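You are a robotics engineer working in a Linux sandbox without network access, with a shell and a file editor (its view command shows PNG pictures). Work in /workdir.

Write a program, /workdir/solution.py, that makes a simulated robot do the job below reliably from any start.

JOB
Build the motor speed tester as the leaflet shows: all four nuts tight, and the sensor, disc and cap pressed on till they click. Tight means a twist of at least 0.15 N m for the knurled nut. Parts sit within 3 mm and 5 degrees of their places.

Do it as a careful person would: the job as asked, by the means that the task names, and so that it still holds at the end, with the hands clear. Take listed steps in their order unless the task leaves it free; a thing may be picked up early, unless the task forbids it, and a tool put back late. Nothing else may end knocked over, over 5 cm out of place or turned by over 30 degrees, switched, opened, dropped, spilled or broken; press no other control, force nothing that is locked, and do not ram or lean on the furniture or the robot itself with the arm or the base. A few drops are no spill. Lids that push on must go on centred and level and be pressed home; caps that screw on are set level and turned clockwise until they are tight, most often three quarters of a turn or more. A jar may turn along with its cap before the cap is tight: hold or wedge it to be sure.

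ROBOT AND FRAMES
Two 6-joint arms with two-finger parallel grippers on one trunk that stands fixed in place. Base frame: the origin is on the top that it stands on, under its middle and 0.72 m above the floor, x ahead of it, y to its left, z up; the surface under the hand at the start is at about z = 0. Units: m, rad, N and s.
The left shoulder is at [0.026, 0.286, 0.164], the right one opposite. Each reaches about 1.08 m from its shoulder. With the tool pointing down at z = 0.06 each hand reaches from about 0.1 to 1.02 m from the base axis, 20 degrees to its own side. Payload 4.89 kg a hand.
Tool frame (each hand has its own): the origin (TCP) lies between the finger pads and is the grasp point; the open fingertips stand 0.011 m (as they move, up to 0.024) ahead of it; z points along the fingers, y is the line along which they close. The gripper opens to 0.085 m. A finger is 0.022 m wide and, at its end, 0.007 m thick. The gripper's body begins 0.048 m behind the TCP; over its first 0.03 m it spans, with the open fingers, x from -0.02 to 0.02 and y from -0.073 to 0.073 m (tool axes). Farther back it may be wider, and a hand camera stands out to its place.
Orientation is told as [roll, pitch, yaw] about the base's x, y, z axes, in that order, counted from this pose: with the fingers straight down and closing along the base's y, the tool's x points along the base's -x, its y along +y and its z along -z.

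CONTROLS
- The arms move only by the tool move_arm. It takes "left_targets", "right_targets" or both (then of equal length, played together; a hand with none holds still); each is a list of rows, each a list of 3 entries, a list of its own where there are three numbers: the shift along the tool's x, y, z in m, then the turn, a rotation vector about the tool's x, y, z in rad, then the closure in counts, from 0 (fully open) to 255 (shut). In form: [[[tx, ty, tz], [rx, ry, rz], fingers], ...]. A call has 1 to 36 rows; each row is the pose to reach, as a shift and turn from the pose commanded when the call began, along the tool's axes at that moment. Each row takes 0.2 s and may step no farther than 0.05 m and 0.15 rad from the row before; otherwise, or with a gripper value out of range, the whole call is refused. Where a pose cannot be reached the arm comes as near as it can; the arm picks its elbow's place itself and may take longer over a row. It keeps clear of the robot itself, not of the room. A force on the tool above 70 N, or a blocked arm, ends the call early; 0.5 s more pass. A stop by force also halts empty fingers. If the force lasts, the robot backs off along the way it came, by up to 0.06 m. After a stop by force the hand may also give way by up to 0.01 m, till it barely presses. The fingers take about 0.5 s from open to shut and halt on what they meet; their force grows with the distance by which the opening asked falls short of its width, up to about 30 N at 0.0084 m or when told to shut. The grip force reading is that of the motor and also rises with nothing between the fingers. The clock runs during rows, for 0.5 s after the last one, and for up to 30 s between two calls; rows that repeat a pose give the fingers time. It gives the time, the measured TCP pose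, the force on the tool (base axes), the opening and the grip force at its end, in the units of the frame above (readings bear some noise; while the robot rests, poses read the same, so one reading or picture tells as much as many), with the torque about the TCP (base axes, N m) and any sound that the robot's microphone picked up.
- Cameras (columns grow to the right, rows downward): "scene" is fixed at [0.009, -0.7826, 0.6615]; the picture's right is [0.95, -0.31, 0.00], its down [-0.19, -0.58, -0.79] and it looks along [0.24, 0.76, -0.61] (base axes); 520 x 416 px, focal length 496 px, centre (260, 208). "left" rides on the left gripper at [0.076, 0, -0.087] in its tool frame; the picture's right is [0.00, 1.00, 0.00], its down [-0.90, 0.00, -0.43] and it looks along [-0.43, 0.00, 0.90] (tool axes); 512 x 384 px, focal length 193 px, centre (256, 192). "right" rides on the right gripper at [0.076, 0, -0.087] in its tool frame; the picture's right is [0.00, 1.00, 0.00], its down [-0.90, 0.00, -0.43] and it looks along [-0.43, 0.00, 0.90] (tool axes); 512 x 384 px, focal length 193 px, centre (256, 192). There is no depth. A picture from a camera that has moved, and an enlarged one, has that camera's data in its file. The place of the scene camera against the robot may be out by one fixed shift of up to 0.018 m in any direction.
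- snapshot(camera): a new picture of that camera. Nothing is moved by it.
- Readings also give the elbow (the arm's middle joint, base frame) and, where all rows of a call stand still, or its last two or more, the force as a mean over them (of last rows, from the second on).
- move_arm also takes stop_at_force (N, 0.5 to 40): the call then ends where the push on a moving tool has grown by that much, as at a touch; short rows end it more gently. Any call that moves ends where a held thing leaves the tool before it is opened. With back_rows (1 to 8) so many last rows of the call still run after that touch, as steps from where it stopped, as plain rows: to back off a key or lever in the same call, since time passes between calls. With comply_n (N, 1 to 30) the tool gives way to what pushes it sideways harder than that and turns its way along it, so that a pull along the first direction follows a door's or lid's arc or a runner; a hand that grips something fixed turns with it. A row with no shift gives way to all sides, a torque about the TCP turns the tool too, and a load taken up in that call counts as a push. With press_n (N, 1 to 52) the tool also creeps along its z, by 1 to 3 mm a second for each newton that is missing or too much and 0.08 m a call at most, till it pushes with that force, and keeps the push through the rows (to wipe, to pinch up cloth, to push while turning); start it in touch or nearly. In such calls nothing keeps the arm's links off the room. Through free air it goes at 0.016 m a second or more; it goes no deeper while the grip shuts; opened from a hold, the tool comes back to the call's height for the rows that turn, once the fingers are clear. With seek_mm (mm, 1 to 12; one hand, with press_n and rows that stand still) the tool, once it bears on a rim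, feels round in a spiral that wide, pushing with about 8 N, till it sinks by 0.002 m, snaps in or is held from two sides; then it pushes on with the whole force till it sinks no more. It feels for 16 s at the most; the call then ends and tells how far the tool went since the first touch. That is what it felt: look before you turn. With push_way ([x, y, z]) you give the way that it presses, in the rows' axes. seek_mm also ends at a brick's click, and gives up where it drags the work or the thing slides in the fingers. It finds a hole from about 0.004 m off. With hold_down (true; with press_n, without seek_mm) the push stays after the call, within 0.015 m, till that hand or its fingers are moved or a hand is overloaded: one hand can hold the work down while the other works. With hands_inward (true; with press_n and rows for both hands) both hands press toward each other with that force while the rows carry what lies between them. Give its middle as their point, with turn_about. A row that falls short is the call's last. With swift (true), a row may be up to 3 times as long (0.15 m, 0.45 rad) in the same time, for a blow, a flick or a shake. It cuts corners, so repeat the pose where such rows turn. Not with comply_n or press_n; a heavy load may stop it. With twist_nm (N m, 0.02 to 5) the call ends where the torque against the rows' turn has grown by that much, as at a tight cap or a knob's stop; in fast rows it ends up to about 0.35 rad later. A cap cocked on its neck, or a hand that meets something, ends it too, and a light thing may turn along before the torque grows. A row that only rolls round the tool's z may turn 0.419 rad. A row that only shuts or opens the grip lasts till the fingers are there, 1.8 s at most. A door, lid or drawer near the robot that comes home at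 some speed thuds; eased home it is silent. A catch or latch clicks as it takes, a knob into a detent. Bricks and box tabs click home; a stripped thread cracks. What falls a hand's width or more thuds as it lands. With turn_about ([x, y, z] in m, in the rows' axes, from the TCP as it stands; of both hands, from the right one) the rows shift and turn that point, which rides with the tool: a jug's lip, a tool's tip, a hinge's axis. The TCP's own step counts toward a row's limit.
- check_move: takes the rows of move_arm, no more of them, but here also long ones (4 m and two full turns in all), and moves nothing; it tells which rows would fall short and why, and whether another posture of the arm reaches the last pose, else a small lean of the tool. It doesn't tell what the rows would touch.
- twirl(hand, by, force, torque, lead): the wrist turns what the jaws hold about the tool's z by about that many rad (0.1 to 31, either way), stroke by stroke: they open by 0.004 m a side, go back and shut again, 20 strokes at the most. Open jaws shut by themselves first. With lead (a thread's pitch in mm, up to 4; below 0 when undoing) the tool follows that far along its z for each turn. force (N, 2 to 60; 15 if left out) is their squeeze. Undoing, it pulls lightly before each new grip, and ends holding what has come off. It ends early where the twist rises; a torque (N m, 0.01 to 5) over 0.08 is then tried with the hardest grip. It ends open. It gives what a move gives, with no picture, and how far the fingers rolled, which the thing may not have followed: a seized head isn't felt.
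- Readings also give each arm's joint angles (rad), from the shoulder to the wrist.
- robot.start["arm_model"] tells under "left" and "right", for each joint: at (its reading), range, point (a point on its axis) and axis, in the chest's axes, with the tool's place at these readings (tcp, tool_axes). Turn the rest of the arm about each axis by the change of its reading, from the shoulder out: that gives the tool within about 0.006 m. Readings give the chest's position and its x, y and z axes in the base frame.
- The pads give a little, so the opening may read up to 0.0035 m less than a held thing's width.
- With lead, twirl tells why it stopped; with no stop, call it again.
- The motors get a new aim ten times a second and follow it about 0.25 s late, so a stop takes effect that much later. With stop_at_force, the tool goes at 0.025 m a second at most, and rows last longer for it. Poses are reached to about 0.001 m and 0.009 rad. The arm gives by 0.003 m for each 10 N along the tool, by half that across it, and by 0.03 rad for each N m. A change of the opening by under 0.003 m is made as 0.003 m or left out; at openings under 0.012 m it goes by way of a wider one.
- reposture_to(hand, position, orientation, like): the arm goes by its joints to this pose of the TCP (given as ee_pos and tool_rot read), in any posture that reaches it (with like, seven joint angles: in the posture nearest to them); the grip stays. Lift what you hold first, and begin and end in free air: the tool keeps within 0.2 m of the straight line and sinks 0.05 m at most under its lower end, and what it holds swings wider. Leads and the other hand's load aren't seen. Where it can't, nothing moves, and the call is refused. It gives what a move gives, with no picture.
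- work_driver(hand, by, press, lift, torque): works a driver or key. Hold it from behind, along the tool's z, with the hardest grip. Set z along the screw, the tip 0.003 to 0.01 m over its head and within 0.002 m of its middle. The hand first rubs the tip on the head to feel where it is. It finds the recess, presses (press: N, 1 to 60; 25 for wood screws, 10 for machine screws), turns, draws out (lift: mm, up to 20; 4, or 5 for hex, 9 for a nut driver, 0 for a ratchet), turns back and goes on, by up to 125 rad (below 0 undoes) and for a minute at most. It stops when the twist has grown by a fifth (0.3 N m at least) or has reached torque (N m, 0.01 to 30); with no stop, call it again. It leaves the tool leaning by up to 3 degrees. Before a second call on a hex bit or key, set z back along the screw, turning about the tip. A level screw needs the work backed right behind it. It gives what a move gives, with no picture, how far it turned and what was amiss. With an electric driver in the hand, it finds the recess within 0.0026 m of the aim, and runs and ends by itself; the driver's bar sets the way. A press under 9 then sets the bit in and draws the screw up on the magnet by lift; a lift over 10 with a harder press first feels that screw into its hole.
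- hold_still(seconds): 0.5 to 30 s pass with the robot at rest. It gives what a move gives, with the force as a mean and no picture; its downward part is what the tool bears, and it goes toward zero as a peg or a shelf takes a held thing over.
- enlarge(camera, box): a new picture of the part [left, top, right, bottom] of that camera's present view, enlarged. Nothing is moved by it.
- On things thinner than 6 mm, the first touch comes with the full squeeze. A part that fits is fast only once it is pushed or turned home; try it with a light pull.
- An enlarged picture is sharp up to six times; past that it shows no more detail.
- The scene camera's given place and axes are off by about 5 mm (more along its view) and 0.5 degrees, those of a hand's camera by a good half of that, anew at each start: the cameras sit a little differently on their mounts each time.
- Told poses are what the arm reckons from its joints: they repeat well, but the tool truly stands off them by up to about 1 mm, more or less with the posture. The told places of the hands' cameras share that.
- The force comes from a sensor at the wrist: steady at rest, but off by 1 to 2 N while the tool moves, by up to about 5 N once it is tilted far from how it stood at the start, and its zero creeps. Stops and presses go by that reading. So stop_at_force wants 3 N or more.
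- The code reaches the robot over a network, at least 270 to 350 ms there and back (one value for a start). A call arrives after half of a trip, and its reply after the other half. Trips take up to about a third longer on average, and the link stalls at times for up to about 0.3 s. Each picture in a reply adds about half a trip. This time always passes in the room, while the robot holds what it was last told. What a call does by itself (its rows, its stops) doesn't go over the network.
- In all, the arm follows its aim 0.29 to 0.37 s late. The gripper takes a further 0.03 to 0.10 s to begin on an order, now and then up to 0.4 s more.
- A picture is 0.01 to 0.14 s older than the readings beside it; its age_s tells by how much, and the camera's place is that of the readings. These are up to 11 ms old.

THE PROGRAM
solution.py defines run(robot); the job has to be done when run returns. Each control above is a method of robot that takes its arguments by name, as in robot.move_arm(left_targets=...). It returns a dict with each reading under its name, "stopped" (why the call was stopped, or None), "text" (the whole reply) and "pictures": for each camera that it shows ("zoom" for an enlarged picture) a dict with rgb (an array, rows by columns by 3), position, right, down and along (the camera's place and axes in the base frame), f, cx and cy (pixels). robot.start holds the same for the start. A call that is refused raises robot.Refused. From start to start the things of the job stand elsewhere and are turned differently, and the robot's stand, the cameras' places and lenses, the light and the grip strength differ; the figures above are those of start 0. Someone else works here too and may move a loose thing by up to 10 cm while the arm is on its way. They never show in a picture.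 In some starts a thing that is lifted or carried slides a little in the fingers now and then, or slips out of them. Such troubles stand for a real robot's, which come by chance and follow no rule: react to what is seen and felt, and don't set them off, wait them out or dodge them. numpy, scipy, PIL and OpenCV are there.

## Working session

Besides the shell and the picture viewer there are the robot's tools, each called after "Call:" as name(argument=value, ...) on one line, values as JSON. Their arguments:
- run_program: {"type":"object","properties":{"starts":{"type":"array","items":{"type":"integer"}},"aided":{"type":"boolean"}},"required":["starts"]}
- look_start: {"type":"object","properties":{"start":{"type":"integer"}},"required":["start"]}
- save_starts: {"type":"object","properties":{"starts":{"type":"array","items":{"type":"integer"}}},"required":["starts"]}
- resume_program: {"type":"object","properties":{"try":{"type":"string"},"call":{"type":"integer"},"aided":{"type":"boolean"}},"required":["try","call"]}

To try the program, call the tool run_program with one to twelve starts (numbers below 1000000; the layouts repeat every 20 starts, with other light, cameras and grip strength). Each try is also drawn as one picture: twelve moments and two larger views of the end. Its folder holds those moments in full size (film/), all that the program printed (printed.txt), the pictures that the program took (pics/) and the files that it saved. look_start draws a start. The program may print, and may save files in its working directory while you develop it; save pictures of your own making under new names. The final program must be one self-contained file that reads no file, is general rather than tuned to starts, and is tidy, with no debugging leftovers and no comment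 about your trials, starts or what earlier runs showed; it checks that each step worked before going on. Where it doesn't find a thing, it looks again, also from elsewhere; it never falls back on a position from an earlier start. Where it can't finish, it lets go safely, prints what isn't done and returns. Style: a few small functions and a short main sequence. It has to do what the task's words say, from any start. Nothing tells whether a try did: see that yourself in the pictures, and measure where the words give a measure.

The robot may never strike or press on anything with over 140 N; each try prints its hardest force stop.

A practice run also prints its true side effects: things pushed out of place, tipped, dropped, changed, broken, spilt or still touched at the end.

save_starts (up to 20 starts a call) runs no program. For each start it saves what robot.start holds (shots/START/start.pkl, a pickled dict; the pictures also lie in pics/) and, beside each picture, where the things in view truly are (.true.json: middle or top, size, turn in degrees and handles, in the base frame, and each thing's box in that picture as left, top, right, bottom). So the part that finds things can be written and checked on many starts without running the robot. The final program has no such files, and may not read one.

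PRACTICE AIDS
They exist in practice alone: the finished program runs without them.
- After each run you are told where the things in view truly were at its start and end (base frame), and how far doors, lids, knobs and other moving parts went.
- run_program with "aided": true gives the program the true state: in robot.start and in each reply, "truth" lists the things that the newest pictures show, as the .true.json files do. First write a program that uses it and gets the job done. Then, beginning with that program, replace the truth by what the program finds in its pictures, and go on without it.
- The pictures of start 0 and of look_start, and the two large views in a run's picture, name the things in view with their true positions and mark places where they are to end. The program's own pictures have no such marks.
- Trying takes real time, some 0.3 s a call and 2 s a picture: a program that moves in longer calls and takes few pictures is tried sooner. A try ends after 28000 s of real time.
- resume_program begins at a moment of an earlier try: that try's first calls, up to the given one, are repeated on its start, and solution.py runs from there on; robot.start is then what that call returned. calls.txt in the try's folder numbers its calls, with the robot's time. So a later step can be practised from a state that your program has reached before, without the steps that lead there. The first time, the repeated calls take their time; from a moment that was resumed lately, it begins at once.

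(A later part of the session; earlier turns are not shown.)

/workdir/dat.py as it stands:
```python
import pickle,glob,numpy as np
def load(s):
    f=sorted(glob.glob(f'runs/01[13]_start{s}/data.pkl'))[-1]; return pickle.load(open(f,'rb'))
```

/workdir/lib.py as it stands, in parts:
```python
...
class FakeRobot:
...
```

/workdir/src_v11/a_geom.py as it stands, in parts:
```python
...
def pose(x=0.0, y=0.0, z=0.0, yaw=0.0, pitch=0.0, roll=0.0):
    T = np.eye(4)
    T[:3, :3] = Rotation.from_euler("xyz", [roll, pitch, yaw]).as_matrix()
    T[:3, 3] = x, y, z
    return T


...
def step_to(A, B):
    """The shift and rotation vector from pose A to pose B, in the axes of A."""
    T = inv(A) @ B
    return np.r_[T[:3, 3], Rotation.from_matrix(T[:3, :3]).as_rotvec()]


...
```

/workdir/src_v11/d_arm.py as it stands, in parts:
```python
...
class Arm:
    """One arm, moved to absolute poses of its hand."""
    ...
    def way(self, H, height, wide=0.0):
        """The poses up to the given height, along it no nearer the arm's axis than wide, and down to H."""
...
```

```bash
cd /workdir && cat src/a_geom.py && cat lib.py && ls runs/039_start270 | head -30 && grep -n '^\(8[5-9]\|90\)' runs/039_start270/calls.txt | cut -c1-300
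```

```text
"""Build the motor speed tester: posts, top plate, nuts, motor, sensor, disc and cap.

One arm does the work while the other stands aside. Every part is found by laying its known
outline over the hand camera's pictures, is measured again in the fingers, and is then set
down by feel. Poses are 4 x 4 matrices in the base frame. A part's origin is the middle of
its foot; the hand's is the TCP, with z pointing up the fingers and y along their closing.
"""
import re
from contextlib import suppress
from dataclasses import dataclass, field, replace
from functools import cache, partial
from itertools import chain, product

import cv2
import numpy as np
from scipy.spatial import ConvexHull
from scipy.spatial.transform import Rotation

PI = np.pi


class Failed(Exception):
    """A step did not work."""


class OutOfReach(Failed):
    """A move was not begun, because there is no clear way for it."""


# ---------------------------------------------------------------- poses

def pose(x=0.0, y=0.0, z=0.0, yaw=0.0, pitch=0.0, roll=0.0):
    T = np.eye(4)
    T[:3, :3] = Rotation.from_euler("xyz", [roll, pitch, yaw]).as_matrix()
    T[:3, 3] = x, y, z
    return T


def nudge(step):
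    """The pose made of a shift (first three) and a rotation vector (last three)."""
    T = np.eye(4)
    T[:3, :3] = cv2.Rodrigues(np.array(step[3:6], float))[0]
    T[:3, 3] = step[:3]
    return T


def step_to(A, B):
    """The shift and rotation vector from pose A to pose B, in the axes of A."""
    T = inv(A) @ B
    return np.r_[T[:3, 3], Rotation.from_matrix(T[:3, :3]).as_rotvec()]


def inv(T):
    return np.linalg.inv(T)


def moved(T, points):
    return np.asarray(points) @ T[:3, :3].T + T[:3, 3]


def raised(T, dz):
    return pose(z=dz) @ T


def yaw_of(T):
    return np.arctan2(T[1, 0] - T[0, 1], T[0, 0] + T[1, 1])


def tilt_of(T):
    return np.arccos(np.clip(T[2, 2], -1, 1))


def wrap(angle, period=2 * PI):
    return (angle + period / 2) % period - period / 2


def apart(A, B):
    """The level distance between two poses."""
    return np.hypot(*(A[:2, 3] - B[:2, 3]))
import glob
for _f in sorted(glob.glob('/workdir/src/[a-y]_*.py')): exec(compile(open(_f).read(),_f,'exec'))
from dat import load
import pickle,time,sys
np.set_printoptions(precision=4,suppress=True,linewidth=170)
def hand_of(pic):
    C=np.eye(4); C[:3]=np.transpose([pic[k] for k in("right","down","along","position")])
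    M=np.eye(4); a=np.arctan2(.43,.9); M[:3]=np.array([[0,1,0],[np.cos(a),0,np.sin(a)],[np.sin(a),0,-np.cos(a)],[-.076,0,.087]]).T
    return C@inv(M)
def mkview(pic,mount=None,w=85): return View(pic,np.zeros(6) if mount is None else mount,[Thing(gripper(w),hand_of(pic))])
NAMES={'steel base':BASE,'top plate':PLATE,'square post':POST,'test motor':MOTOR,'speed sensor':SENSOR,'striped disc':DISC,'shaft cap':CAP,'knurled nut':NUT}
def show(view,things,scale=1):
    im=np.uint8(view.colour[...,::-1]).copy(); im[view.clear<.5]=im[view.clear<.5]//2+np.uint8([60,0,0])
    im=cv2.resize(im,None,fx=scale,fy=scale)
    for t in things:
        vis=view.visible(t)
        for (u,v),s in zip(view.pixels(moved(t.pose,t.shape.edges)),vis):
            if s: cv2.circle(im,(int(u*scale*8-4),int(v*scale*8-4)),8,(0,0,255),-1,cv2.LINE_AA,3)
    return im
def tile(ims,n,name='pics/g.png'):
    H=max(i.shape[0] for i in ims);W=max(i.shape[1] for i in ims); ims=[np.pad(i,((0,H-i.shape[0]),(0,W-i.shape[1]),(0,0))) for i in ims]
    while len(ims)%n: ims.append(ims[0]*0)
    cv2.imwrite(name,np.vstack([np.hstack(ims[i:i+n]) for i in range(0,len(ims),n)]))
class FakeRobot:
    def __init__(s,n): s.start=pickle.load(open(f'/workdir/shots/{n%20}/start.pkl','rb'))
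def armview(pic,mount,arm,w=85):
    H=hand_of(pic); v=View(pic,mount); v.mask([Thing(gripper(w),H)]+(arm.body(H) if arm.posture(H) else [])); return v
SH={(k if isinstance(s,Fallen) else s.name):s for k,s in list(globals().items()) if isinstance(s,Shape)}
def unpickle(f):
    out=[]
    try:
        with open(f,'rb') as h:
            while True: out.append(pickle.load(h))
    except (EOFError,FileNotFoundError): return out
def rundir(r): return sorted(glob.glob(f'/workdir/runs/*{r}') or glob.glob(f'/workdir/runs/*_start{r}'))[-1]
def runpics(r):
    P={}
    for q in unpickle(rundir(r)+'/pics.pkl'): P[q['n']]=q
    return P
def runfits(r): return unpickle(rundir(r)+'/fits.pkl')
def decode(q): return dict(q,rgb=cv2.imdecode(q['rgb'],1)[...,::-1].copy())
def handof(q):
    h=q['hand']; side=min(('left','right'),key=lambda s:np.linalg.norm(np.subtract(h[s+'_ee_pos'],q['position'])))
    return pose(*h[side+'_ee_pos'],*h[side+'_tool_rot'][::-1]),h[side+'_opening']
def runview(q,mount):
    H,w=handof(q); return View(decode(q),mount,[Thing(gripper(max(0,round(w*1000)-2)),H)])
calls.txt
film
film.png
fits.pkl
log.txt
pics
pics.pkl
printed.txt
solution.py
85:85 226.7 s move_arm
86:86 232.8 s move_arm
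87:87 235.4 s move_arm
88:88 241.5 s move_arm
89:89 249.3 s move_arm
90:90 251.6 s move_arm
```

```bash
cd /workdir && cat src/e_bench.py
```

```text
# ---------------------------------------------------------------- the bench

CAMERA = pose(-0.076, 0, 0.087)
TURNS = np.arange(24) * PI / 12
SAFE_Z = 0.145
STATIONS = (0.24, -0.29), (0.44, -0.29), (0.44, 0), (0.24, 0), (0.44, 0.29), (0.24, 0.29)
PARTS = {BOARD: 1, PLATE: 1, NUT: 4, MOTOR: 1, SENSOR: 1, DISC: 1, CAP: 1}
SMALL = NUT, SENSOR, CAP
CONVINCING = {POST: (0.7, PLAIN), MOTOR: (SEEN, SEEN)}  # in one picture and in two close ones


class Bench:
    """The working arm, its camera, and all that is known to stand on the table."""

    def __init__(self, robot):
        self.robot, self.mount = robot, np.zeros(6)
        self.middle = find_mat(View(robot.start["pictures"]["scene"], np.zeros(6)))
        sides = ("left", "right") if self.middle > 0 else ("right", "left")
        self.arm, self.idle = (Arm(robot, side) for side in sides)
        self.lens = View(robot.start["pictures"][self.arm.side], self.mount)
        self.lens.told = inv(self.arm.hand) @ self.lens.told
        self.scenery, self.loose, self.tester, self.held = [], [], [], None
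        self.hazards, self.failed, self.survey, self.view, self.rounds = [], [], None, None, 0
        self.marks, self.changes, self.source = 1.0, [], None

    def things(self, but=None):
        return [thing for thing in self.scenery + self.loose + self.tester if thing is not but]

    def deck(self):
        """The part that tells best where the tester stands."""
        return [thing for thing in self.tester if thing.shape in (BASE, PLATE)][-1]

    def load(self, H):
        """What the hand holds, with the hand at H."""
        return [replace(self.held, pose=H @ self.held.pose)] if self.held else []

    def fingers(self, H):
        return Thing(gripper(round(1000 * max(self.arm.opening, self.arm.read("opening")))), H)

    def clearance(self, H):
        return gap([self.fingers(H)] + self.load(H), self.things())

    def allows(self, H):
        """Whether the arm, with its load, can take this pose."""
        return (self.arm.reaches(H) and gap(self.load(H), self.arm.body(H)) > 0.02
                and self.arm.stays_clear(H, self.things())
                and self.arm.swings_clear(H, self.loose + self.tester + self.hazards))

    def go(self, H):
        """Travel to H, high and wide enough for the hand and its load to clear everything."""
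        hang, ways = max([0.025] + [-part.lowest() for part in self.load(pose())]), []
        for top, wide in product(np.arange(SAFE_Z, 0.3, 0.025) + hang, (0, 0.3, 0.42)):
            up, level, down = self.arm.way(H, top, wide)
            room = np.array([self.clearance(P) for P in level])
            if np.all(room > np.minimum(0, np.maximum.accumulate(room) - 0.003)):  # it may leave a tight spot
                ways.append((sum(room < 0.015) + sum(not self.allows(P) for P in level), up + level + down))
                if not ways[-1][0]:
                    break
        if not ways:
            raise OutOfReach("there is no clear way for the hand")
        self.arm.travel(min(ways, key=lambda way: way[0])[1])

    def look(self, thing=None, margin=0.012):
        """A picture from the hand; enlarged on the thing, if one is given."""
        arm = self.arm
        if thing is None:
            picture = self.robot.snapshot(camera=arm.side)["pictures"][arm.side]
        else:
            points = moved(inv(arm.hand) @ thing.pose, thing.shape.edges)
            at, size = self.lens.pixels(points), np.array(self.lens.clear.shape[::-1])
            pad = margin * self.lens.focal / self.lens.depth(points).mean()
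            half = np.clip(np.ptp(at, axis=0) / 2 + pad, size / 12, size / 2)
            middle = np.clip((at.min(0) + at.max(0)) / 2, half, size - half)
            box = [int(side) for side in np.r_[middle - half, middle + half]]
            picture = self.robot.enlarge(camera=arm.side, box=box)["pictures"]["zoom"]
        hand = Thing(gripper(max(0, round(1000 * arm.read("opening")) - 2)), arm.hand)
        return View(picture, self.mount, [hand] + arm.body(arm.drawn_in(arm.hand)))

    def shade(self, thing, H):
        """How much of the place round a thing the plate or the trunk hides from a hand's camera at H."""
        points = moved(pose(*moved(thing.pose, [0, 0, thing.shape.height])), rim(oblong(0.014, 0.014), 0))
        return sum(part.hides(points, (H @ CAMERA)[:3, 3]).mean()
                   for part in self.tester + self.scenery
                   if part.shape in (PLATE, TRUNK) and thing not in self.tester)

    def viewpoint(self, thing, roll=0.0, rise=0.0, aside=0.0):
        """A free pose of the hand, with about that roll, whose camera looks down on the thing."""
        top = moved(thing.pose, [0, 0, thing.shape.height])
        height = rise + max(0.26 - top[2], 0.14, 2 * thing.shape.radius)
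        options = []
        for yaw, lean, up in product(TURNS, (0, 0.2, 0.4, 0.6), (0, 0.1)):
            H = pose(*top, yaw, lean) @ pose(-0.1 * height, aside, height + up) @ inv(CAMERA)
            if self.arm.posture(H):
                turn = abs(self.arm.posture(H)[1] - roll)
                options.append((4 * lean + 30 * up + turn + 12 * self.shade(thing, H), H))
        for _, H in sorted(options, key=lambda option: option[0]):
            if self.allows(H) and self.clearance(H) > 0.02:
                return H
        raise OutOfReach(f"there is no place from which to look at the {thing.shape.name}")

    def spot(self, thing, spread=None, margin=0.012):
        """The thing where a new picture from here shows it, or None."""
        self.view = self.look(thing, margin)
        seen = measure(thing, [self.view], spread, self.things(but=thing) + self.load(self.arm.hand))
        if seen.score > SEEN and (not seen.shape.smooth or self.view.shows_colour(seen)):
            return seen

    def inspect(self, thing, spread=None):
        """The thing where it is seen from close above, if need be from two sides, or None."""
        for roll, aside in (0, 0), (1.6, 0.04):
            self.go(self.viewpoint(thing, roll, aside=aside))
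            if seen := self.spot(thing, spread, 0.03 if thing.shape.radius < 0.04 else 0.012):
                return seen

    def place_tester(self, deck):
        """Move the whole tester along with its deck."""
        shift = deck.pose @ inv(self.deck().pose)
        if abs(yaw_of(shift)) > PI / 2:
            shift = deck.pose @ pose(yaw=PI) @ inv(self.deck().pose)
        for thing in self.tester:
            thing.pose = shift @ thing.pose

    def follow_tester(self):
        deck = self.spot(self.deck(), (0.004, 0.004, 0, 0, 0, 0.03))
        if not deck:
            raise Failed("the tester is not where it was")
        self.place_tester(deck)

    def calibrate_on(self, thing):
        views = []
        for stance in (0, 0.1, 0), (-1.6, 0, 0), (0, 0, 0.07), (0, 0, -0.07), (1.6, 0, 0):
            self.go(self.viewpoint(thing, *stance))
            views.append(self.look(thing, 0.02))
        calibrate(thing, views)

    def look_round(self, lean=0.18):
        """Picture the table from the robot's middle outward, as far as the shoulder swings clear."""
        views, shift = [], 0.03 * np.sin(np.array([2, 1]) * self.rounds)
        self.rounds += 1
        for x, y in STATIONS + shift:
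            hands = [pose(x - back, self.middle - self.arm.sign * y, 0.38, 0, lean) @ inv(CAMERA)
                     for back in (0, 0.04, 0.08)]
            for H in [H for H in hands if self.allows(H) and self.clearance(H) > 0.015][:1]:
                self.go(H)
                views.append(self.look())
                views[-1].mask(views[-1].cover + self.load(H))
                near = Survey(views, self.arm.shoulder[1], 0.206, (0.246, 0.4))
                self.hazards = [thing for shape, least in ((BASE, 0.42), (MOTOR, 0.5))
                                for thing in near.candidates(shape, 1) if thing.score > least]
        if not self.scenery:
            leaflets = find_leaflets(views, self.middle)
            wall = Thing(WALL, pose(np.median([leaflet.pose[0, 3] for leaflet in leaflets] or [0.45])))
            self.scenery = [wall, Thing(TRUNK, pose())] + self.idle.body(self.idle.hand) + leaflets
        for view in views:
            view.mask(self.scenery[2:])
        return views

    def find_base(self, views):
        for guess in Survey(views, self.middle).candidates(BASE, 4):
            if base := self.inspect(guess, (0.01, 0.01, 0.008, 0, 0, 0.06)):
                self.tester = [Thing(BASE, pose(*base.pose[:2, 3], 0, yaw_of(base.pose)))]
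                return self.calibrate_on(self.deck())
        raise Failed("the base is not to be seen")

    def find_tester(self, views):
        """Look for the tester where it stood and then nearby. A part lying on it may hide it."""
        deck, before = self.deck(), replace(self.deck())
        guesses = Survey(views, self.middle).candidates(deck.shape, 2, [deck.pose[2, 3].round(3)])
        for guess in [before] + [guess for guess in guesses if apart(guess.pose, deck.pose) < 0.15]:
            self.place_tester(guess)
            seen = self.inspect(deck, (0.01, 0.01, 0, 0, 0, 0.06))
            if seen and (guess is before or seen.score > SURE):
                return self.place_tester(seen)
        self.place_tester(before)

    def take_stock(self):
        """Look round, find the tester, and list the parts that lie loose and the places that changed."""
        hand, views = self.arm.hand, self.look_round()
        posts = [part for part in self.loose if part.shape is POST and part.pose[2, 3] < 0.004]
        self.loose = []
        (self.find_tester if self.tester else self.find_base)(views)
        for view in views:
            view.mask(self.tester)
        self.survey, self.hazards = Survey(views, self.middle), []
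        self.changes = sorted(self.survey.changes(self.marks), key=partial(apart, hand))
        self.marks = np.minimum(self.marks, self.survey.marks())
        taken = [thing.shape.upright for thing in self.tester + self.load(pose())]
        for shape, count in PARTS.items():
            self.loose += self.survey.candidates(shape, count - taken.count(shape))
        if taken.count(POST) < 4:
            self.loose += posts + [Thing(POST, self.loose[0].pose @ pose(x / 1000, y / 1000, 0.008))
                                   for x, y in PEGS]

    def picture(self, thing, aside=0.0):
        self.go(self.viewpoint(thing, aside=aside))
        self.view = self.look(thing, 0.02)
        return self.view

    def recognise(self, shape, place):
        """Such a part, standing or fallen, where close pictures show one about this place; or None."""
        view = self.picture(Thing(PATCH, pose(*place[:3, 3])))
        on_plate = self.deck().shape is PLATE and apart(place, self.deck().pose) < 0.15
        floors = (0.0, 0.012, 0.112) if on_plate else (0.0, 0.012)
        guesses = Survey([view], place[1, 3], place[0, 3], (0.07, 0.07)).guesses(shape, floors)
        least, enough = CONVINCING.get(shape, (0.5, 0.6))
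        rough = [fit for fit in self.possible(likeliest(guesses, [view], self.tester)) if fit.score > least]
        while rough:
            first = max(rough, key=lambda fit: fit.score - 5 * apart(fit.pose, place))
            here = [fit for fit in rough if apart(fit.pose, first.pose) < 0.02]
            rough = [fit for fit in rough if fit not in here]
            views = [self.picture(here[0], aside) for aside in (0.04, -0.04)]
            guesses = variants(here[0]) if shape in SMALL else here[:5]
            for fit in self.possible(likeliest(guesses, views, self.tester))[:1]:
                if fit.score > enough and (shape not in SMALL or any(view.stands_out(fit) for view in views)):
                    return self.enlist(fit)

    def possible(self, fits):
        """Those fits whose middle lies outside the tester."""
        return [fit for fit in fits if all(
            part.shape.distance(moved(inv(part.pose) @ fit.pose, fit.shape.skin.mean(0))) > 0.002
            for part in self.tester)]

    def find(self, part):
        """A part that is believed to lie loose, as it is seen from close by; None if it is not there."""
        self.loose = [thing for thing in self.loose if thing is not part]
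        with suppress(OutOfReach):
            seen, shape = self.inspect(part), part.shape.upright
            if seen and (seen.score > PLAIN or len(shape.kinds) == 1):
                return self.enlist(seen)
            return self.recognise(shape, part.pose)

    def enlist(self, part):
        """List a part that the last picture shows, turned and the way up that its key tells."""
        shape = part.shape.upright
        if part.pose[2, 3] < 0.003 and tilt_of(part.pose) < 0.06:
            part.pose = pose(*part.pose[:2, 3], 0, yaw_of(part.pose))
        self.loose = [part] + [thing for thing in self.loose if thing.shape.upright is not shape
                               or shape in (POST, NUT) and apart(thing.pose, part.pose) > 0.012]
        if shape in OVERTURNED and part.shape in (shape, OVERTURNED[shape]):
            over = replace(part, shape=OVERTURNED[shape])
            part.shape = over.shape if self.view.mottled(over) else shape
        elif part.shape in (PLATE, MOTOR, DISC):
            self.read_key(part)
        return part

    def read_key(self, part):
        """Turn a part as its key tells. Where the last picture leaves doubt, closer ones decide."""
        poses, merits = key_merits(part, self.view)
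        for aside in 0.07, -0.07:
            if np.diff(np.sort(merits))[-1] < 0.15:
                with suppress(OutOfReach):
                    self.go(self.viewpoint(part, rise=-0.08, aside=aside))
                    if seen := self.spot(part, (0.003, 0.003, 0, 0, 0, 0.03), 0.03):
                        merits += key_merits(seen, self.view)[1]
        part.pose = poses[merits.argmax()]

    def strays(self, shape):
        """The parts of this shape that lie where the table has changed, on the tester or under its plate."""
        deck = self.deck()
        places = [deck.pose @ pose(x, 0, 0.015) for x in (-0.05, 0.05)]
        if deck.shape is PLATE:
            places += [deck.pose @ pose(0, y, -0.085) for y in (-0.012, 0.012)]
        for place in self.changes + places:
            with suppress(OutOfReach):
                yield self.recognise(shape, place)

    def runaways(self, shape):
        """The parts of this shape that lie off the mat, toward the table's near edge."""
        strip = Survey(self.look_round(lean=0.6), self.middle, -0.04, (0.14, 0.7))
        self.hazards, guesses = [], strip.guesses(shape, (0.0,))
        while guesses:
            place = max(guesses, key=lambda guess: guess.score).pose
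            self.robot.note("RUNAWAY", *sorted(guesses, key=lambda guess: -guess.score)[:4])
            guesses = [guess for guess in guesses if apart(guess.pose, place) > 0.05]
            with suppress(OutOfReach):
                yield self.recognise(shape, place)

    def find_all(self, shape, fell):
        """The loose parts of this shape, one by one. After a fall, the places that changed come first."""
        def others():
            yield from (self.find(guess) for guess in self.survey.candidates(shape, 3) if guess.score > 0.3)

        known = (self.find(part) for part in list(self.loose) if part.shape.upright is shape)
        strays = self.strays(shape)
        nearby = chain(strays, known, others()) if fell else chain(known, others(), strays)
        return filter(None, chain(nearby, self.runaways(shape)))
```

```bash
cd /workdir && cat src/f_hold.py
```

```text
# ---------------------------------------------------------------- taking hold and putting down

@dataclass
class Grip:
    """The hand's pose in a part's own axes, the width between the pads and the opening before."""
    pose: np.ndarray
    width: float
    opening: float


HOLDS = {  # where the fingertips meet, and the widths at even turns round the part
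    BASE: ((-0.08, 0, 0.045), [0.006] * 2),
    POST: ((0, 0, 0.064), [0.015] * 4),
    PLATE: ((0, 0, 0.001), [0.058] * 2),
    NUT: ((0, 0, 0.004), [0.022] * 24),
    MOTOR: ((0, -0.001, 0.089), [0.008, 0.010] * 2),
    SENSOR: ((0, 0, 0.009), [0.028, 0.022] * 2),
    DISC: ((0, 0, 0.0055), [0.025] * 24),
    CAP: ((0, 0, 0.003), [0.026] * 24),
    POST_DOWN: ((0, 0, 0.003), [0.015] * 2),
    MOTOR_DOWN: ((-0.06, 0, 0.009), [0.034] * 2),
    NUT_LEANING: ((0, 0, 0.004), [0.022] * 2),
    NUT_DOWN: ((0.001, 0, 0.0045), [0.022, 0.014] * 2),
    NUT_PROPPED: ((0, 0, 0.006), [0.022] * 2),
    NUT_OVER: ((0, 0, 0.003), [0.022] * 24),
    CAP_DOWN: ((0.001, 0, 0.006), [0.026, 0.019] * 2),
    CAP_OVER: ((0, 0, 0.003), [0.026] * 24),
    SENSOR_LEANING: ((0, 0, 0.005), [0.028] * 2),
    SENSOR_DOWN: ((0, 0, 0.005), [0.028] * 2),
    SENSOR_STEEP: ((0, 0, 0.009), [0.022] * 2),
    SENSOR_ON_END: ((0, 0, 0.008), [0.022] * 2),
    SENSOR_OVER: ((0, 0, 0.003), [0.028, 0.022] * 2),
}
LEANS = 0, 0.25, -0.25, 0.45, -0.45, 0.65, -0.65, 0.85, -0.85, 1.05, -1.05, 1.25, -1.25
SHIFTS = {POST_DOWN: (0.017, -0.017, 0.034, -0.034), MOTOR_DOWN: (0.015, 0.03, -0.012)}


def grips(shape, lean=0.0):
    """The ways to hold a part. A leaning hand takes it with the lower corner of its pads."""
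    tips, widths = HOLDS[shape]
    for (k, width), room in product(enumerate(widths), (0.014, 0.008)):
        corner = raised(pose(*tips, 2 * PI * k / len(widths), lean), 0.002 * abs(lean))
        yield Grip(corner @ pose(-0.007 * np.sign(lean), 0, tip_length(width)), width, width + room)


def shifted_grips(shape):
    """Upright grips beside the middle, for a part that lies close to something else."""
    if shape in SHIFTS:
        return [replace(grip, pose=pose(x) @ grip.pose) for grip in grips(shape) for x in SHIFTS[shape]]
    return [replace(grip, pose=grip.pose @ pose(x)) for grip in grips(shape) for x in (0.007, -0.007)]


def tipping_grips(shape):
    """The grips of a hand that leans toward a fallen part's top, and will set it down leaning back."""
    half = (tilt_of(shape.lie) - tilt_of(shape.tipped.lie)) / 2
    return [grip for lean in (half + 0.15, half + 0.05) for grip in grips(shape, lean)
            if not shape.period or abs(wrap(yaw_of(grip.pose), shape.period)) < 0.1]


def strain(bench, H, opening, but=None):
    """How awkward a pose of the hand is; infinite where it can't be taken."""
    if not all(bench.allows(H @ pose(z=back)) for back in (0, 0.06, 0.12)):
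        return np.inf
    hands = [Thing(gripper(round(1000 * opening)), H @ pose(z=back)) for back in (0, 0.04, 0.08)]
    room = gap(hands, bench.things(but))
    if room < 0.001 or hands[0].lowest() < -0.002:
        return np.inf
    return 0.01 / room + 0.1 * bench.arm.posture(H)[1] ** 2


def clutter(view, H, opening):
    """How much there is to be seen where the fingers would come down."""
    ys = opening / 2 + np.arange(0.001, 0.017, 0.001)
    spots = np.array(list(product(np.arange(-0.013, 0.014, 0.001), np.r_[-ys, ys], [-0.02])))
    return np.linalg.norm(lookup(view.field, view.pixels(moved(H, spots))[None]), axis=2).mean()


def ranked_grips(bench, part, *choices):
    """The grips that can take the part where it lies and have not failed there, choice by choice."""
    def cost(grip):
        H = part.pose @ grip.pose
        for failed in bench.failed:
            miss = abs(step_to(H, failed.pose))
            if grip.opening == failed.opening and miss[:3].max() < 0.004 and miss[3:].max() < 0.1:
                return np.inf
        return (strain(bench, H, grip.opening, part) + 8 * clutter(bench.view, H, grip.opening)
                + 0.006 / (grip.opening - grip.width) + 12 * bench.shade(part, H @ pose(z=0.045)))

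    for choice in choices:
        options = sorted(((cost(grip), grip) for grip in choice), key=lambda pair: pair[0])
        yield from (grip for price, grip in options if price < np.inf)


def grasp(bench, part, grip):
    """Close the fingers on a part, after a last look at it."""
    arm = bench.arm
    arm.opening = grip.opening
    bench.failed.append(replace(grip, pose=part.pose @ grip.pose))
    bench.go(part.pose @ grip.pose @ pose(z=0.12))
    arm.straight(part.pose @ grip.pose @ pose(z=0.045))
    seen = bench.spot(part, (0.003, 0.003, 0, 0, 0, part.shape.play[5] / 4))
    if not seen:
        raise Failed(f"the {part.shape.name} is no longer there")
    H = seen.pose @ grip.pose
    arm.straight(H @ pose(z=0.035))
    if not arm.straight(H, stop_at_force=6) and step_to(H, arm.hand)[2] > 0.003:
        raise Failed("something is in the fingers' way")
    arm.set_fingers(0)
    if abs(arm.read("opening") - grip.width) > 0.003:
        raise Failed(f"the fingers did not close on the {part.shape.name}")
    bench.failed.pop()
    x, _, z = step_to(arm.hand, H)[:3]
    return Thing(part.shape, pose(x, 0, z) @ inv(grip.pose), pivot=grip.pose)


def pick(bench, part, grip):
    """Take hold of a part, lift it gently off whatever it stands on, and draw back."""
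    arm = bench.arm
    bench.held, bench.source = grasp(bench, part, grip), part
    bench.loose.remove(part)
    H, up = arm.aim, raised(arm.aim, 0.025)
    if gap([bench.fingers(up)], bench.tester) < 0.002:
        up = H @ pose(z=0.05)
    if not arm.straight(up, stop_at_force=15):
        bench.failed.append(replace(grip, pose=part.pose @ grip.pose))
        arm.straight(H, stop_at_force=10)
        let_go(bench)
        raise Failed(f"the {part.shape.name} does not come up")
    if not arm.straight(up @ pose(z=0.06)):
        raise Failed(f"the {part.shape.name} did not come along")


def measure_held(bench):
    """See how the part sits in the fingers, and whether it has slid along them."""
    hand = bench.arm.hand
    part = bench.load(hand)[0]
    views, shape = [bench.look(part, 0.016)], part.shape
    narrow = shape in (POST, SENSOR)  # between the pads, their size does not tell their depth
    spread = np.array([0.004, 0.0025, 0.008, 0, 0.05 * (shape.radius > 0.04), min(0.02, shape.period)])
    seen = measure(part, views, spread * [1, 1, not narrow, 1, 1, 1])
    if seen.score < SURE or narrow and step_to(part.pose @ part.pivot, seen.pose @ part.pivot)[0] < -0.0022:
        spread[0] *= 0.025 if narrow else 1
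        slides = np.arange(0.004, shape.height - HOLDS[shape][0][2], 0.008)
        fits = [measure(replace(part, pose=raised(part.pose, -slide)), views, spread) for slide in slides]
        seen = max(fits + [seen] * (not narrow), key=lambda fit: fit.score)
    if seen.score < SEEN:
        raise Failed(f"the {shape.name} does not sit well in the fingers")
    bench.held.pose = inv(hand) @ seen.pose


def let_go(bench):
    """Open the fingers a little and draw back."""
    arm, bench.held = bench.arm, None
    arm.set_fingers(arm.read("opening") + 0.008)
    arm.straight(arm.aim @ pose(z=0.06 * (1 + tilt_of(arm.aim))), stop_at_force=20)


def free_poses(bench, shape, near):
    """Poses within easy reach in which a part would stand clear of all that shows, the nearest first."""
    places = np.array(list(product(np.arange(0.15, 0.56, 0.015), bench.middle + np.arange(-0.4, 0.4, 0.015))))
    places = places[np.linalg.norm(places - bench.arm.shoulder[:2], axis=1) > 0.28 + shape.radius / 2]
    footprint = shape.skin[np.unique((shape.skin[:, :2] / 0.008).round(), axis=0, return_index=True)[1]]
    rooms = np.array([bench.survey.room(places[:, None] + moved(pose(yaw=yaw), footprint)[:, :2]).min(1)
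                      for yaw in TURNS[::2]]).T.clip(0, 0.035)
    for k in np.argsort(np.linalg.norm(places - near[:2, 3], axis=1) - 20 * rooms.max(1)):
        if rooms[k].max() > 0.008:
            yield [pose(*places[k], 0, yaw) for yaw in TURNS[::2][rooms[k] > 0.8 * rooms[k].max()]]


def landings(bench, keep_free):
    """Poses of the hand that set the held part on a free place, where it can be taken or tipped up again."""
    arm, shape = bench.arm, bench.held.shape
    onward = list(grips(shape) if shape is shape.upright else tipping_grips(shape))[::4]
    for poses in free_poses(bench, shape, arm.aim):
        poses = [P for P in poses if gap([Thing(shape, P)], [*bench.things(), *keep_free]) > 0.025]
        hands = [P @ inv(bench.held.pose) for P in poses]
        hands = [raised(H, max(0, -bench.fingers(H).lowest())) for H in hands]
        strains = [strain(bench, H, arm.read("opening") + 0.008) for H in hands]
        for k in np.argsort(strains):
            later = (strain(bench, poses[k] @ grip.pose, grip.opening) < 1.2 for grip in onward)
            if strains[k] < np.inf and any(later):
                yield hands[k]
    if bench.source.shape is shape and not keep_free:
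        yield bench.source.pose @ inv(bench.held.pose)


def put_down(bench, keep_free=()):
    """Set the held part down on a free place, else where it came from."""
    arm, shape = bench.arm, bench.held.shape
    H = next(landings(bench, keep_free), None)
    if H is None:
        raise Failed(f"there is no room to put the {shape.name} down")
    bench.go(raised(H, 0.045))
    arm.straight(raised(H, -0.005), stop_at_force=4)
    if arm.hand[2, 3] - H[2, 3] > 0.03:
        bench.scenery += bench.load(H)
        raise Failed(f"something lies under the {shape.name}")
    foot = bench.load(arm.hand)[0].pose
    let_go(bench)
    bench.loose.insert(0, Thing(shape, pose(*foot[:2, 3], 0, yaw_of(foot))))
    return bench.loose[0]


def move_aside(bench, part, keep_free=()):
    """Take a part from an awkward place, with the hand leaning as far as it must, to an easy one."""
    upright, *leaning = (grips(part.shape, lean) for lean in LEANS)
    shifted = shifted_grips(part.shape)
    high = [replace(grip, pose=raised(grip.pose, 0.0065)) for grip in chain(grips(part.shape), shifted)]
    for grip in ranked_grips(bench, part, upright, shifted, *leaning, high):
        pick(bench, part, grip)
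        return put_down(bench, keep_free)


def tip_up(bench, part):
    """Turn a fallen part back toward upright, by a quarter turn at the most."""
    shape = part.shape
    for grip in ranked_grips(bench, part, tipping_grips(shape)) if shape is not shape.upright else []:
        pick(bench, part, grip)
        tipped = pose(yaw=yaw_of(grip.pose)) @ shape.lie @ inv(shape.tipped.lie)
        bench.held = Thing(shape.tipped, bench.held.pose @ tipped)
        return put_down(bench)


# ---------------------------------------------------------------- making room to work

def stud_reach(bench, base, studs=STUDS):
    """How far the nearest of these studs is from the arm's own axis, with the base at this pose."""
    return np.hypot(*(moved(base, rim(studs, 0) / 1000) - bench.arm.shoulder)[:, :2].T).min()


def swing(bench, base, way):
    """Poses of the base as it turns about its far end, until its near end is in easy reach."""
    path = [base.pose]
    while stud_reach(bench, path[-1], STUDS[:2]) < 0.262 and len(path) < 45:
        path.append(path[-1] @ pose(0.08, yaw=0.045 * way) @ pose(-0.08))
    return path


def stud_grips(bench, base, path):
    """The low grips on a near stud that the hand can keep all along this path."""
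    fixed = [thing for thing in bench.things(but=base) if thing.shape.height > 0.04]
    for lean, side in product(LEANS[3:], (0.025, -0.025)):
        for grip in grips(BASE, lean):
            grip.pose = pose(y=side) @ grip.pose
            hands = [Thing(gripper(20), P @ grip.pose) for P in path[::-3]]
            if (strain(bench, base.pose @ grip.pose, grip.opening) < np.inf
                    and all(bench.arm.reaches(hand.pose) for hand in hands) and gap(hands, fixed) > 0.005):
                yield grip


def draw_out(bench, base):
    """Swing the base's near end out to where the hand can stand upright over it."""
    base.pose = min((base.pose, base.pose @ pose(yaw=PI)), key=lambda P: stud_reach(bench, P, STUDS[:2]))
    plans = []
    for path in swing(bench, base, 1), swing(bench, base, -1):
        swept = [Thing(BASE, P) for P in path[:0:-3]]
        in_way = [thing for thing in bench.things(but=base) if gap(swept, [thing]) < 0.012]
        grip = next(stud_grips(bench, base, path), None)
        if grip and all(thing.shape in (NUT, MOTOR, SENSOR, DISC, CAP) for thing in in_way):
            plans.append((len(path) + 8 * len(in_way), path, swept, in_way, grip))
    if not plans:
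        raise Failed("there is no room to draw the base out")
    _, path, swept, in_way, grip = min(plans, key=lambda plan: plan[0])
    bench.robot.note("DRAG", base, len(path), Thing(BASE, path[-1]), Thing(BASE, grip.pose), *in_way)
    for part in filter(None, map(bench.find, in_way)):
        if not move_aside(bench, part, swept):
            raise Failed(f"the {part.shape.name} is in the base's way")
    hold = grasp(bench, base, grip)
    bench.arm.follow([bench.arm.aim @ hold.pose @ inv(path[0]) @ P @ inv(hold.pose) for P in path])
    end = bench.arm.hand @ hold.pose
    base.pose = pose(*end[:2, 3], 0, yaw_of(end))
    let_go(bench)


def make_room(bench):
    """Clear the sweep of the arm's shoulder, and bring the base within easy reach."""
    outmost = pose(0.24, bench.middle - bench.arm.sign * 0.35, 0.3)
    for _ in range(4):
        motors = [part for part in bench.loose if part.shape is MOTOR]
        if not bench.arm.swings_clear(outmost, motors):
            if motor := bench.find(motors[0]):
                move_aside(bench, motor)
        elif len(bench.tester) == 1 and stud_reach(bench, bench.deck().pose) < 0.245:
            draw_out(bench, bench.deck())
        else:
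            return
        bench.take_stock()
    raise Failed("there is no room for the arm to work")


def gather(bench):
    """Bring parts out from beside the arm's foot, before the tester bars the way there."""
    near = [part for part in bench.loose if apart(part.pose, pose(*bench.arm.shoulder)) < 0.17]
    for part in filter(None, map(bench.find, near)):
        move_aside(bench, part)
```

```bash
cd /workdir && cat src/g_build.py
```

```text
# ---------------------------------------------------------------- building

@dataclass(eq=False)
class Step:
    """A part, the part that takes it, its seat there, and how deep it goes in.

    Proud is how far above its seat it may stop, before it is screwed or pressed home, without being caught.
    """
    shape: Shape
    host: Shape
    seat: np.ndarray
    ways_round: int
    depth: float
    proud: float


POST_STEPS = [Step(POST, BASE, pose(x / 1000, y / 1000, 0.014), 4, 0.106, 0.003) for x, y in STUDS]
STEPS = (POST_STEPS + [Step(PLATE, BASE, pose(z=0.104), 2, 0.016, 0)]
         + [Step(NUT, BASE, pose(x / 1000, y / 1000, 0.112), 24, 0.008, 0.0065) for x, y in STUDS]
         + [Step(MOTOR, PLATE, pose(z=-0.061), 1, 0.076, 0.0025),
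            Step(SENSOR, PLATE, pose(-0.039, 0, 0.001), 2, 0.007, 0.004),
            Step(DISC, MOTOR, pose(z=0.086), 1, 0.032, 0.0045),
            Step(CAP, DISC, pose(z=0.018), 24, 0.014, 0.0045)])
ATTEMPTS = 7


def seats(bench, step):
    """The poses in which the step's part may end."""
    host = next(thing for thing in bench.tester if thing.shape is step.host)
    return [host.pose @ step.seat @ pose(yaw=2 * PI * k / step.ways_round) for k in range(step.ways_round)]


def nearest_seat(bench, step, P):
    return min(seats(bench, step), key=lambda seat: abs(yaw_of(inv(seat) @ P)))


def height(bench, step):
    """How far the held part is above its seat."""
    return (bench.load(bench.arm.hand)[0].pose - seats(bench, step)[0])[2, 3]


def easiest_seat(bench, step, hand, width):
    """The seat that is easiest to serve with the hand so placed on the part, or None."""
    options = [(strain(bench, seat @ hand, width + 0.008), seat) for seat in seats(bench, step)]
    cost, seat = min(options, key=lambda option: option[0])
    return seat if cost < np.inf else None


def fetch(bench, step, again):
    """Take up the step's part in such a way that it can go on its seat; if need be, stand it up first."""
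    for part in bench.find_all(step.shape, fell=again):
        for _ in range(8):
            if part.shape is step.shape:
                leans = LEANS[:5] if step.shape is PLATE else [0]
                for grip in ranked_grips(bench, part, *(grips(part.shape, lean) for lean in leans)):
                    if easiest_seat(bench, step, grip.pose, grip.width) is not None:
                        return pick(bench, part, grip)
            placed = tip_up(bench, part) or move_aside(bench, part)
            part = placed and bench.find(placed)
            if not part:
                break
    raise Failed(f"no {step.shape.name} is to be seen within reach")


def line_up(bench, step):
    """Bring the held part just over its seat, going by fresh pictures of both."""
    def over_seat(height):
        return raised(nearest_seat(bench, step, seat) @ inv(bench.held.pose), step.depth + height)

    seat = easiest_seat(bench, step, inv(bench.held.pose), bench.arm.read("opening"))
    if seat is None:
        raise Failed(f"the {step.shape.name} can't be brought to its seat")
    H = over_seat(0.03)
    if step.shape.radius > 0.04:
        H = max((H @ pose(y=aside) for aside in (0.085, -0.085)),
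                key=lambda P: bench.allows(P) * bench.clearance(P))
    bench.go(H)
    bench.follow_tester()
    measure_held(bench)
    if apart(H, over_seat(0)) > 0.01:
        bench.arm.straight(over_seat(0.03))
    bench.arm.straight(over_seat(0.005))


def square_up(bench, step):
    """Turn the held part square to its seat, at the height where it is."""
    P = bench.load(bench.arm.hand)[0].pose
    seat = nearest_seat(bench, step, P)
    if abs(yaw_of(inv(seat) @ P)) > 0.025 and step.ways_round < 24:
        bench.arm.straight(raised(seat, height(bench, step)) @ inv(bench.held.pose))


def lower(bench, step):
    """Lower the part on to its seat, feeling for the hole wherever it catches."""
    arm = bench.arm
    for leeway in 0, 0.0015, 0.0015, 0.0015:
        arm.straight(raised(arm.aim, -height(bench, step) - 0.004), stop_at_force=8)
        before = height(bench, step)
        bench.robot.note("LEFT", step.shape.name, (1000 * step_to(nearest_seat(bench, step, bench.load(arm.hand)[0].pose), bench.load(arm.hand)[0].pose)).round(1))
        if before < step.proud + leeway:
            return
        arm.press(15, seek_mm=4 if before > step.depth - 0.004 else 2)
        bench.robot.note("SOUGHT", step.shape.name, (1000 * step_to(nearest_seat(bench, step, bench.load(arm.hand)[0].pose), bench.load(arm.hand)[0].pose)).round(1))
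        if before - height(bench, step) < 0.001:
            measure_held(bench)
            square_up(bench, step)
    raise Failed(f"the {step.shape.name} does not go in")


def tighten(bench, step):
    """Run the nut down its stud until it is both down and tight."""
    arm = bench.arm
    for _ in range(6):
        arm.hear(bench.robot.twirl(hand=arm.side, by=31, torque=0.25, lead=1.0))
        bench.robot.note("TWIRLED", height(bench, step) * 1000, arm.reply["stopped"])
        reason = arm.reply["stopped"] or ""
        if "twist" in reason and height(bench, step) < 0.0025:
            return
        if "nothing" in reason:
            raise Failed("the nut fell off its stud")
        z = arm.aim[2, 3] + max(0, 0.001 - height(bench, step))
        arm.straight(pose(*seats(bench, step)[0][:2, 3], z, yaw_of(arm.aim)))
    raise Failed("the nut does not come tight")


def click_home(bench, step):
    """Press the held part on until it clicks. The disc has play on its shaft until then."""
    arm = bench.arm
    if step.shape is DISC:
        measure_held(bench)
        square_up(bench, step)
    for force in 35, 50:
        arm.press(force)
        bench.robot.note("PRESSED", step.shape.name, height(bench, step) * 1000, arm.sounds)
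        if re.search("snap|click", " ".join(arm.sounds)):
            return
    raise Failed(f"the {step.shape.name} did not click")


def look_at_seat(bench, step):
    """The step's part as it is seen on its seat, or None. The tester may have been shifted meanwhile."""
    shape, seat = step.shape, seats(bench, step)[0]
    reach = max(0.004, 0.1 * shape.radius)
    spread = reach, reach, 0.008 * (shape is not NUT), 0, 0, shape.play[5]
    bench.tester.append(Thing(shape, seat))
    try:
        part = bench.inspect(bench.tester[-1], spread)
        if not part or part.score < SURE and not (shape is NUT and bench.view.shows_colour(part)):
            return None
        x, y, *_, turn = step_to(seat, part.pose)
        if shape is not PLATE:
            bench.follow_tester()
        elif np.hypot(x, y) + 0.08 * abs(turn) > 0.0015:  # more than its play on the studs
            bench.place_tester(Thing(PLATE, seat @ pose(x, y, 0, turn)))
        return part
    finally:
        bench.tester.pop()


def take_at_seat(bench, step):
    """Take hold of the part again if it is on its seat already, and turn it square."""
    part = look_at_seat(bench, step)
    for grip in ranked_grips(bench, part, grips(step.shape)) if part else []:
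        bench.held = grasp(bench, part, grip)
        square_up(bench, step)
        return True
    return False


def confirm(bench, step, foot):
    """See that the part, let go of at this pose, sits in its place; then count it to the tester."""
    part = look_at_seat(bench, step)
    if not part:
        raise Failed(f"the {step.shape.name} is not on its seat")
    seat = nearest_seat(bench, step, foot)
    miss = step_to(seat, part.pose)
    askew = wrap(miss[5], step.shape.period) if step.shape.period else 0
    bench.robot.note("CONFIRM", step.shape.name, (miss[:3] * 1000).round(1), np.degrees(askew).round(1))
    leeway = 0.055 if step.shape is POST else 0.08  # a post can be taken again and turned
    if np.hypot(*miss[:2]) > 0.0027 or miss[2] > 0.003 or abs(askew) > leeway:
        raise Failed(f"the {step.shape.name} does not sit true")
    bench.tester.append(Thing(step.shape, seat @ pose(*miss[:2], 0, askew)))
    bench.arm.sounds.clear()


def turned_posts(bench):
    """The steps whose posts no longer stand square, before the plate covers them."""
    bench.go(bench.viewpoint(bench.deck()))
    bench.follow_tester()
    for step in POST_STEPS:
        seat = seats(bench, step)[0]
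        post = min(bench.tester, key=lambda thing: apart(thing.pose, seat))
        seen = bench.spot(post, (0.003, 0.003, 0, 0, 0, 0.7))
        if not seen or abs(wrap(yaw_of(inv(seat) @ seen.pose), PI / 2)) > 0.07:
            bench.tester.remove(post)
            return [step]
    return []


def fit(bench, step, again):
    """Take the step's part, set it on its seat, make it fast, and see that it sits there."""
    if bench.held or not (again and take_at_seat(bench, step)):
        if not bench.held:
            fetch(bench, step, again)
        line_up(bench, step)
        bench.arm.sounds.clear()
    lower(bench, step)
    foot = bench.load(bench.arm.hand)[0].pose
    if step.shape is NUT:
        tighten(bench, step)
    if step.shape in (SENSOR, DISC, CAP):
        click_home(bench, step)
    let_go(bench)
    confirm(bench, step, foot)


def back_off(bench):
    """Draw the hand back, letting go of whatever does not come along."""
    arm = bench.arm
    with suppress(Failed):
        lifted = bench.held and arm.straight(raised(arm.aim, 0.04), stop_at_force=12)
        if lifted and arm.read("opening") > 0.003:
            return
    let_go(bench)


def get_ready(bench, step, mishaps):
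    """Know how things stand. After a mishap, draw back and look round anew."""
    if mishaps:
        back_off(bench)
    if mishaps or not bench.survey:
        bench.idle.stand_aside()
        bench.take_stock()
    held = bench.held
    if held and (mishaps % 2 == 0 or held.shape is not step.shape or tilt_of(held.pose) > 0.1):
        put_down(bench)
    if not bench.held:
        make_room(bench)


def withdraw(bench):
    """Put down what the hand still holds, and lift the hand clear."""
    with suppress(Failed, bench.robot.Refused):
        back_off(bench)
        if bench.held:
            put_down(bench)
        bench.arm.straight(raised(bench.arm.aim, max(0, 0.28 - bench.arm.aim[2, 3])))


def run(robot):
    bench, todo, begun, mishaps = Bench(robot), list(STEPS), [], 0
    while todo and mishaps < ATTEMPTS and len(begun) < 3 * len(STEPS):
        try:
            get_ready(bench, todo[0], mishaps)
            if not begun and not bench.held:
                gather(bench)
            if todo[0].shape is PLATE and not bench.held:
                todo[:0] = turned_posts(bench)
            begun.append(todo[0])
            fit(bench, todo[0], again=begun.count(todo[0]) > 1)
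            todo, mishaps = todo[1:], 0
        except (Failed, robot.Refused) as trouble:
            print(f"While at the {todo[0].shape.name}: {trouble}.")
            mishaps += 1
    withdraw(bench)
    print("Not fitted: " + ", ".join(step.shape.name for step in todo) if todo else "The tester is built.")
```

```bash
cd /workdir && cat > t97.py <<'E'
from lib import *
r=FakeRobot(270); arm=Arm(r,'left')
arm.aim=pose(-0.1768,0.7665,0.1649,2.508,1.0,0.002)
H=pose(0.3288,0.1868,0.2806,0.002,0.18,0.002)
def chk(path):
    out=[]
    aim=arm.aim
    while path:
        part,path=path[:30],path[30:]
        s=np.array([np.zeros(6)]+[step_to(aim,P) for P in part])
        true=[np.linalg.norm(step_to(a,b)[3:]) for a,b in zip([aim]+part,part)]
        out.append((np.linalg.norm(np.diff(s[:,:3],axis=0),axis=1).max(), np.linalg.norm(np.diff(s[:,3:],axis=0),axis=1), np.array(true)))
        aim=part[-1]
    return out
for wide in 0,0.3,0.42:
    p=sum(arm.way(H,0.17,wide),[])
    for o in chk(p): print(wide,len(p),o[0]); print(o[1].round(3)); print(o[2].round(3))
E
python3 t97.py
```

```text
0 34 0.04769315922932625
[0.    0.    0.    0.129 0.129 0.129 0.122 0.129 0.129 0.129 0.122 0.129 0.089 0.061 0.048 0.034 0.027 0.027 0.027 0.027 0.027 0.027 0.034 0.034 0.048 0.069 0.097 0.132
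 0.133 0.135]
[0.    0.    0.    0.129 0.129 0.129 0.122 0.129 0.129 0.129 0.122 0.129 0.088 0.061 0.048 0.034 0.027 0.027 0.027 0.027 0.027 0.027 0.034 0.034 0.048 0.068 0.095 0.129
 0.129 0.129]
0 34 0.03470118617254886
[0.122 0.129 0.129 0.122]
[0.122 0.129 0.129 0.122]
0.3 34 0.04769315922932625
[0.    0.    0.    0.129 0.129 0.129 0.122 0.129 0.129 0.129 0.122 0.129 0.089 0.061 0.048 0.034 0.027 0.027 0.027 0.027 0.027 0.027 0.034 0.034 0.048 0.069 0.097 0.132
 0.133 0.135]
[0.    0.    0.    0.129 0.129 0.129 0.122 0.129 0.129 0.129 0.122 0.129 0.088 0.061 0.048 0.034 0.027 0.027 0.027 0.027 0.027 0.027 0.034 0.034 0.048 0.068 0.095 0.129
 0.129 0.129]
0.3 34 0.03470118617254886
[0.122 0.129 0.129 0.122]
[0.122 0.129 0.129 0.122]
0.42 37 0.04952972865672136
[0.    0.    0.    0.    0.129 0.129 0.129 0.122 0.129 0.129 0.122 0.129 0.095 0.061 0.048 0.041 0.027 0.027 0.027 0.027 0.027 0.027 0.027 0.041 0.048 0.062 0.096 0.131
 0.125 0.133]
[0.    0.    0.    0.    0.129 0.129 0.129 0.122 0.129 0.129 0.122 0.129 0.095 0.061 0.048 0.041 0.027 0.027 0.027 0.027 0.027 0.027 0.027 0.041 0.048 0.061 0.095 0.129
 0.122 0.129]
0.42 37 0.03967107956629568
[0.129 0.122 0.129 0.129 0.122 0.    0.   ]
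[0.129 0.122 0.129 0.129 0.122 0.    0.   ]
```

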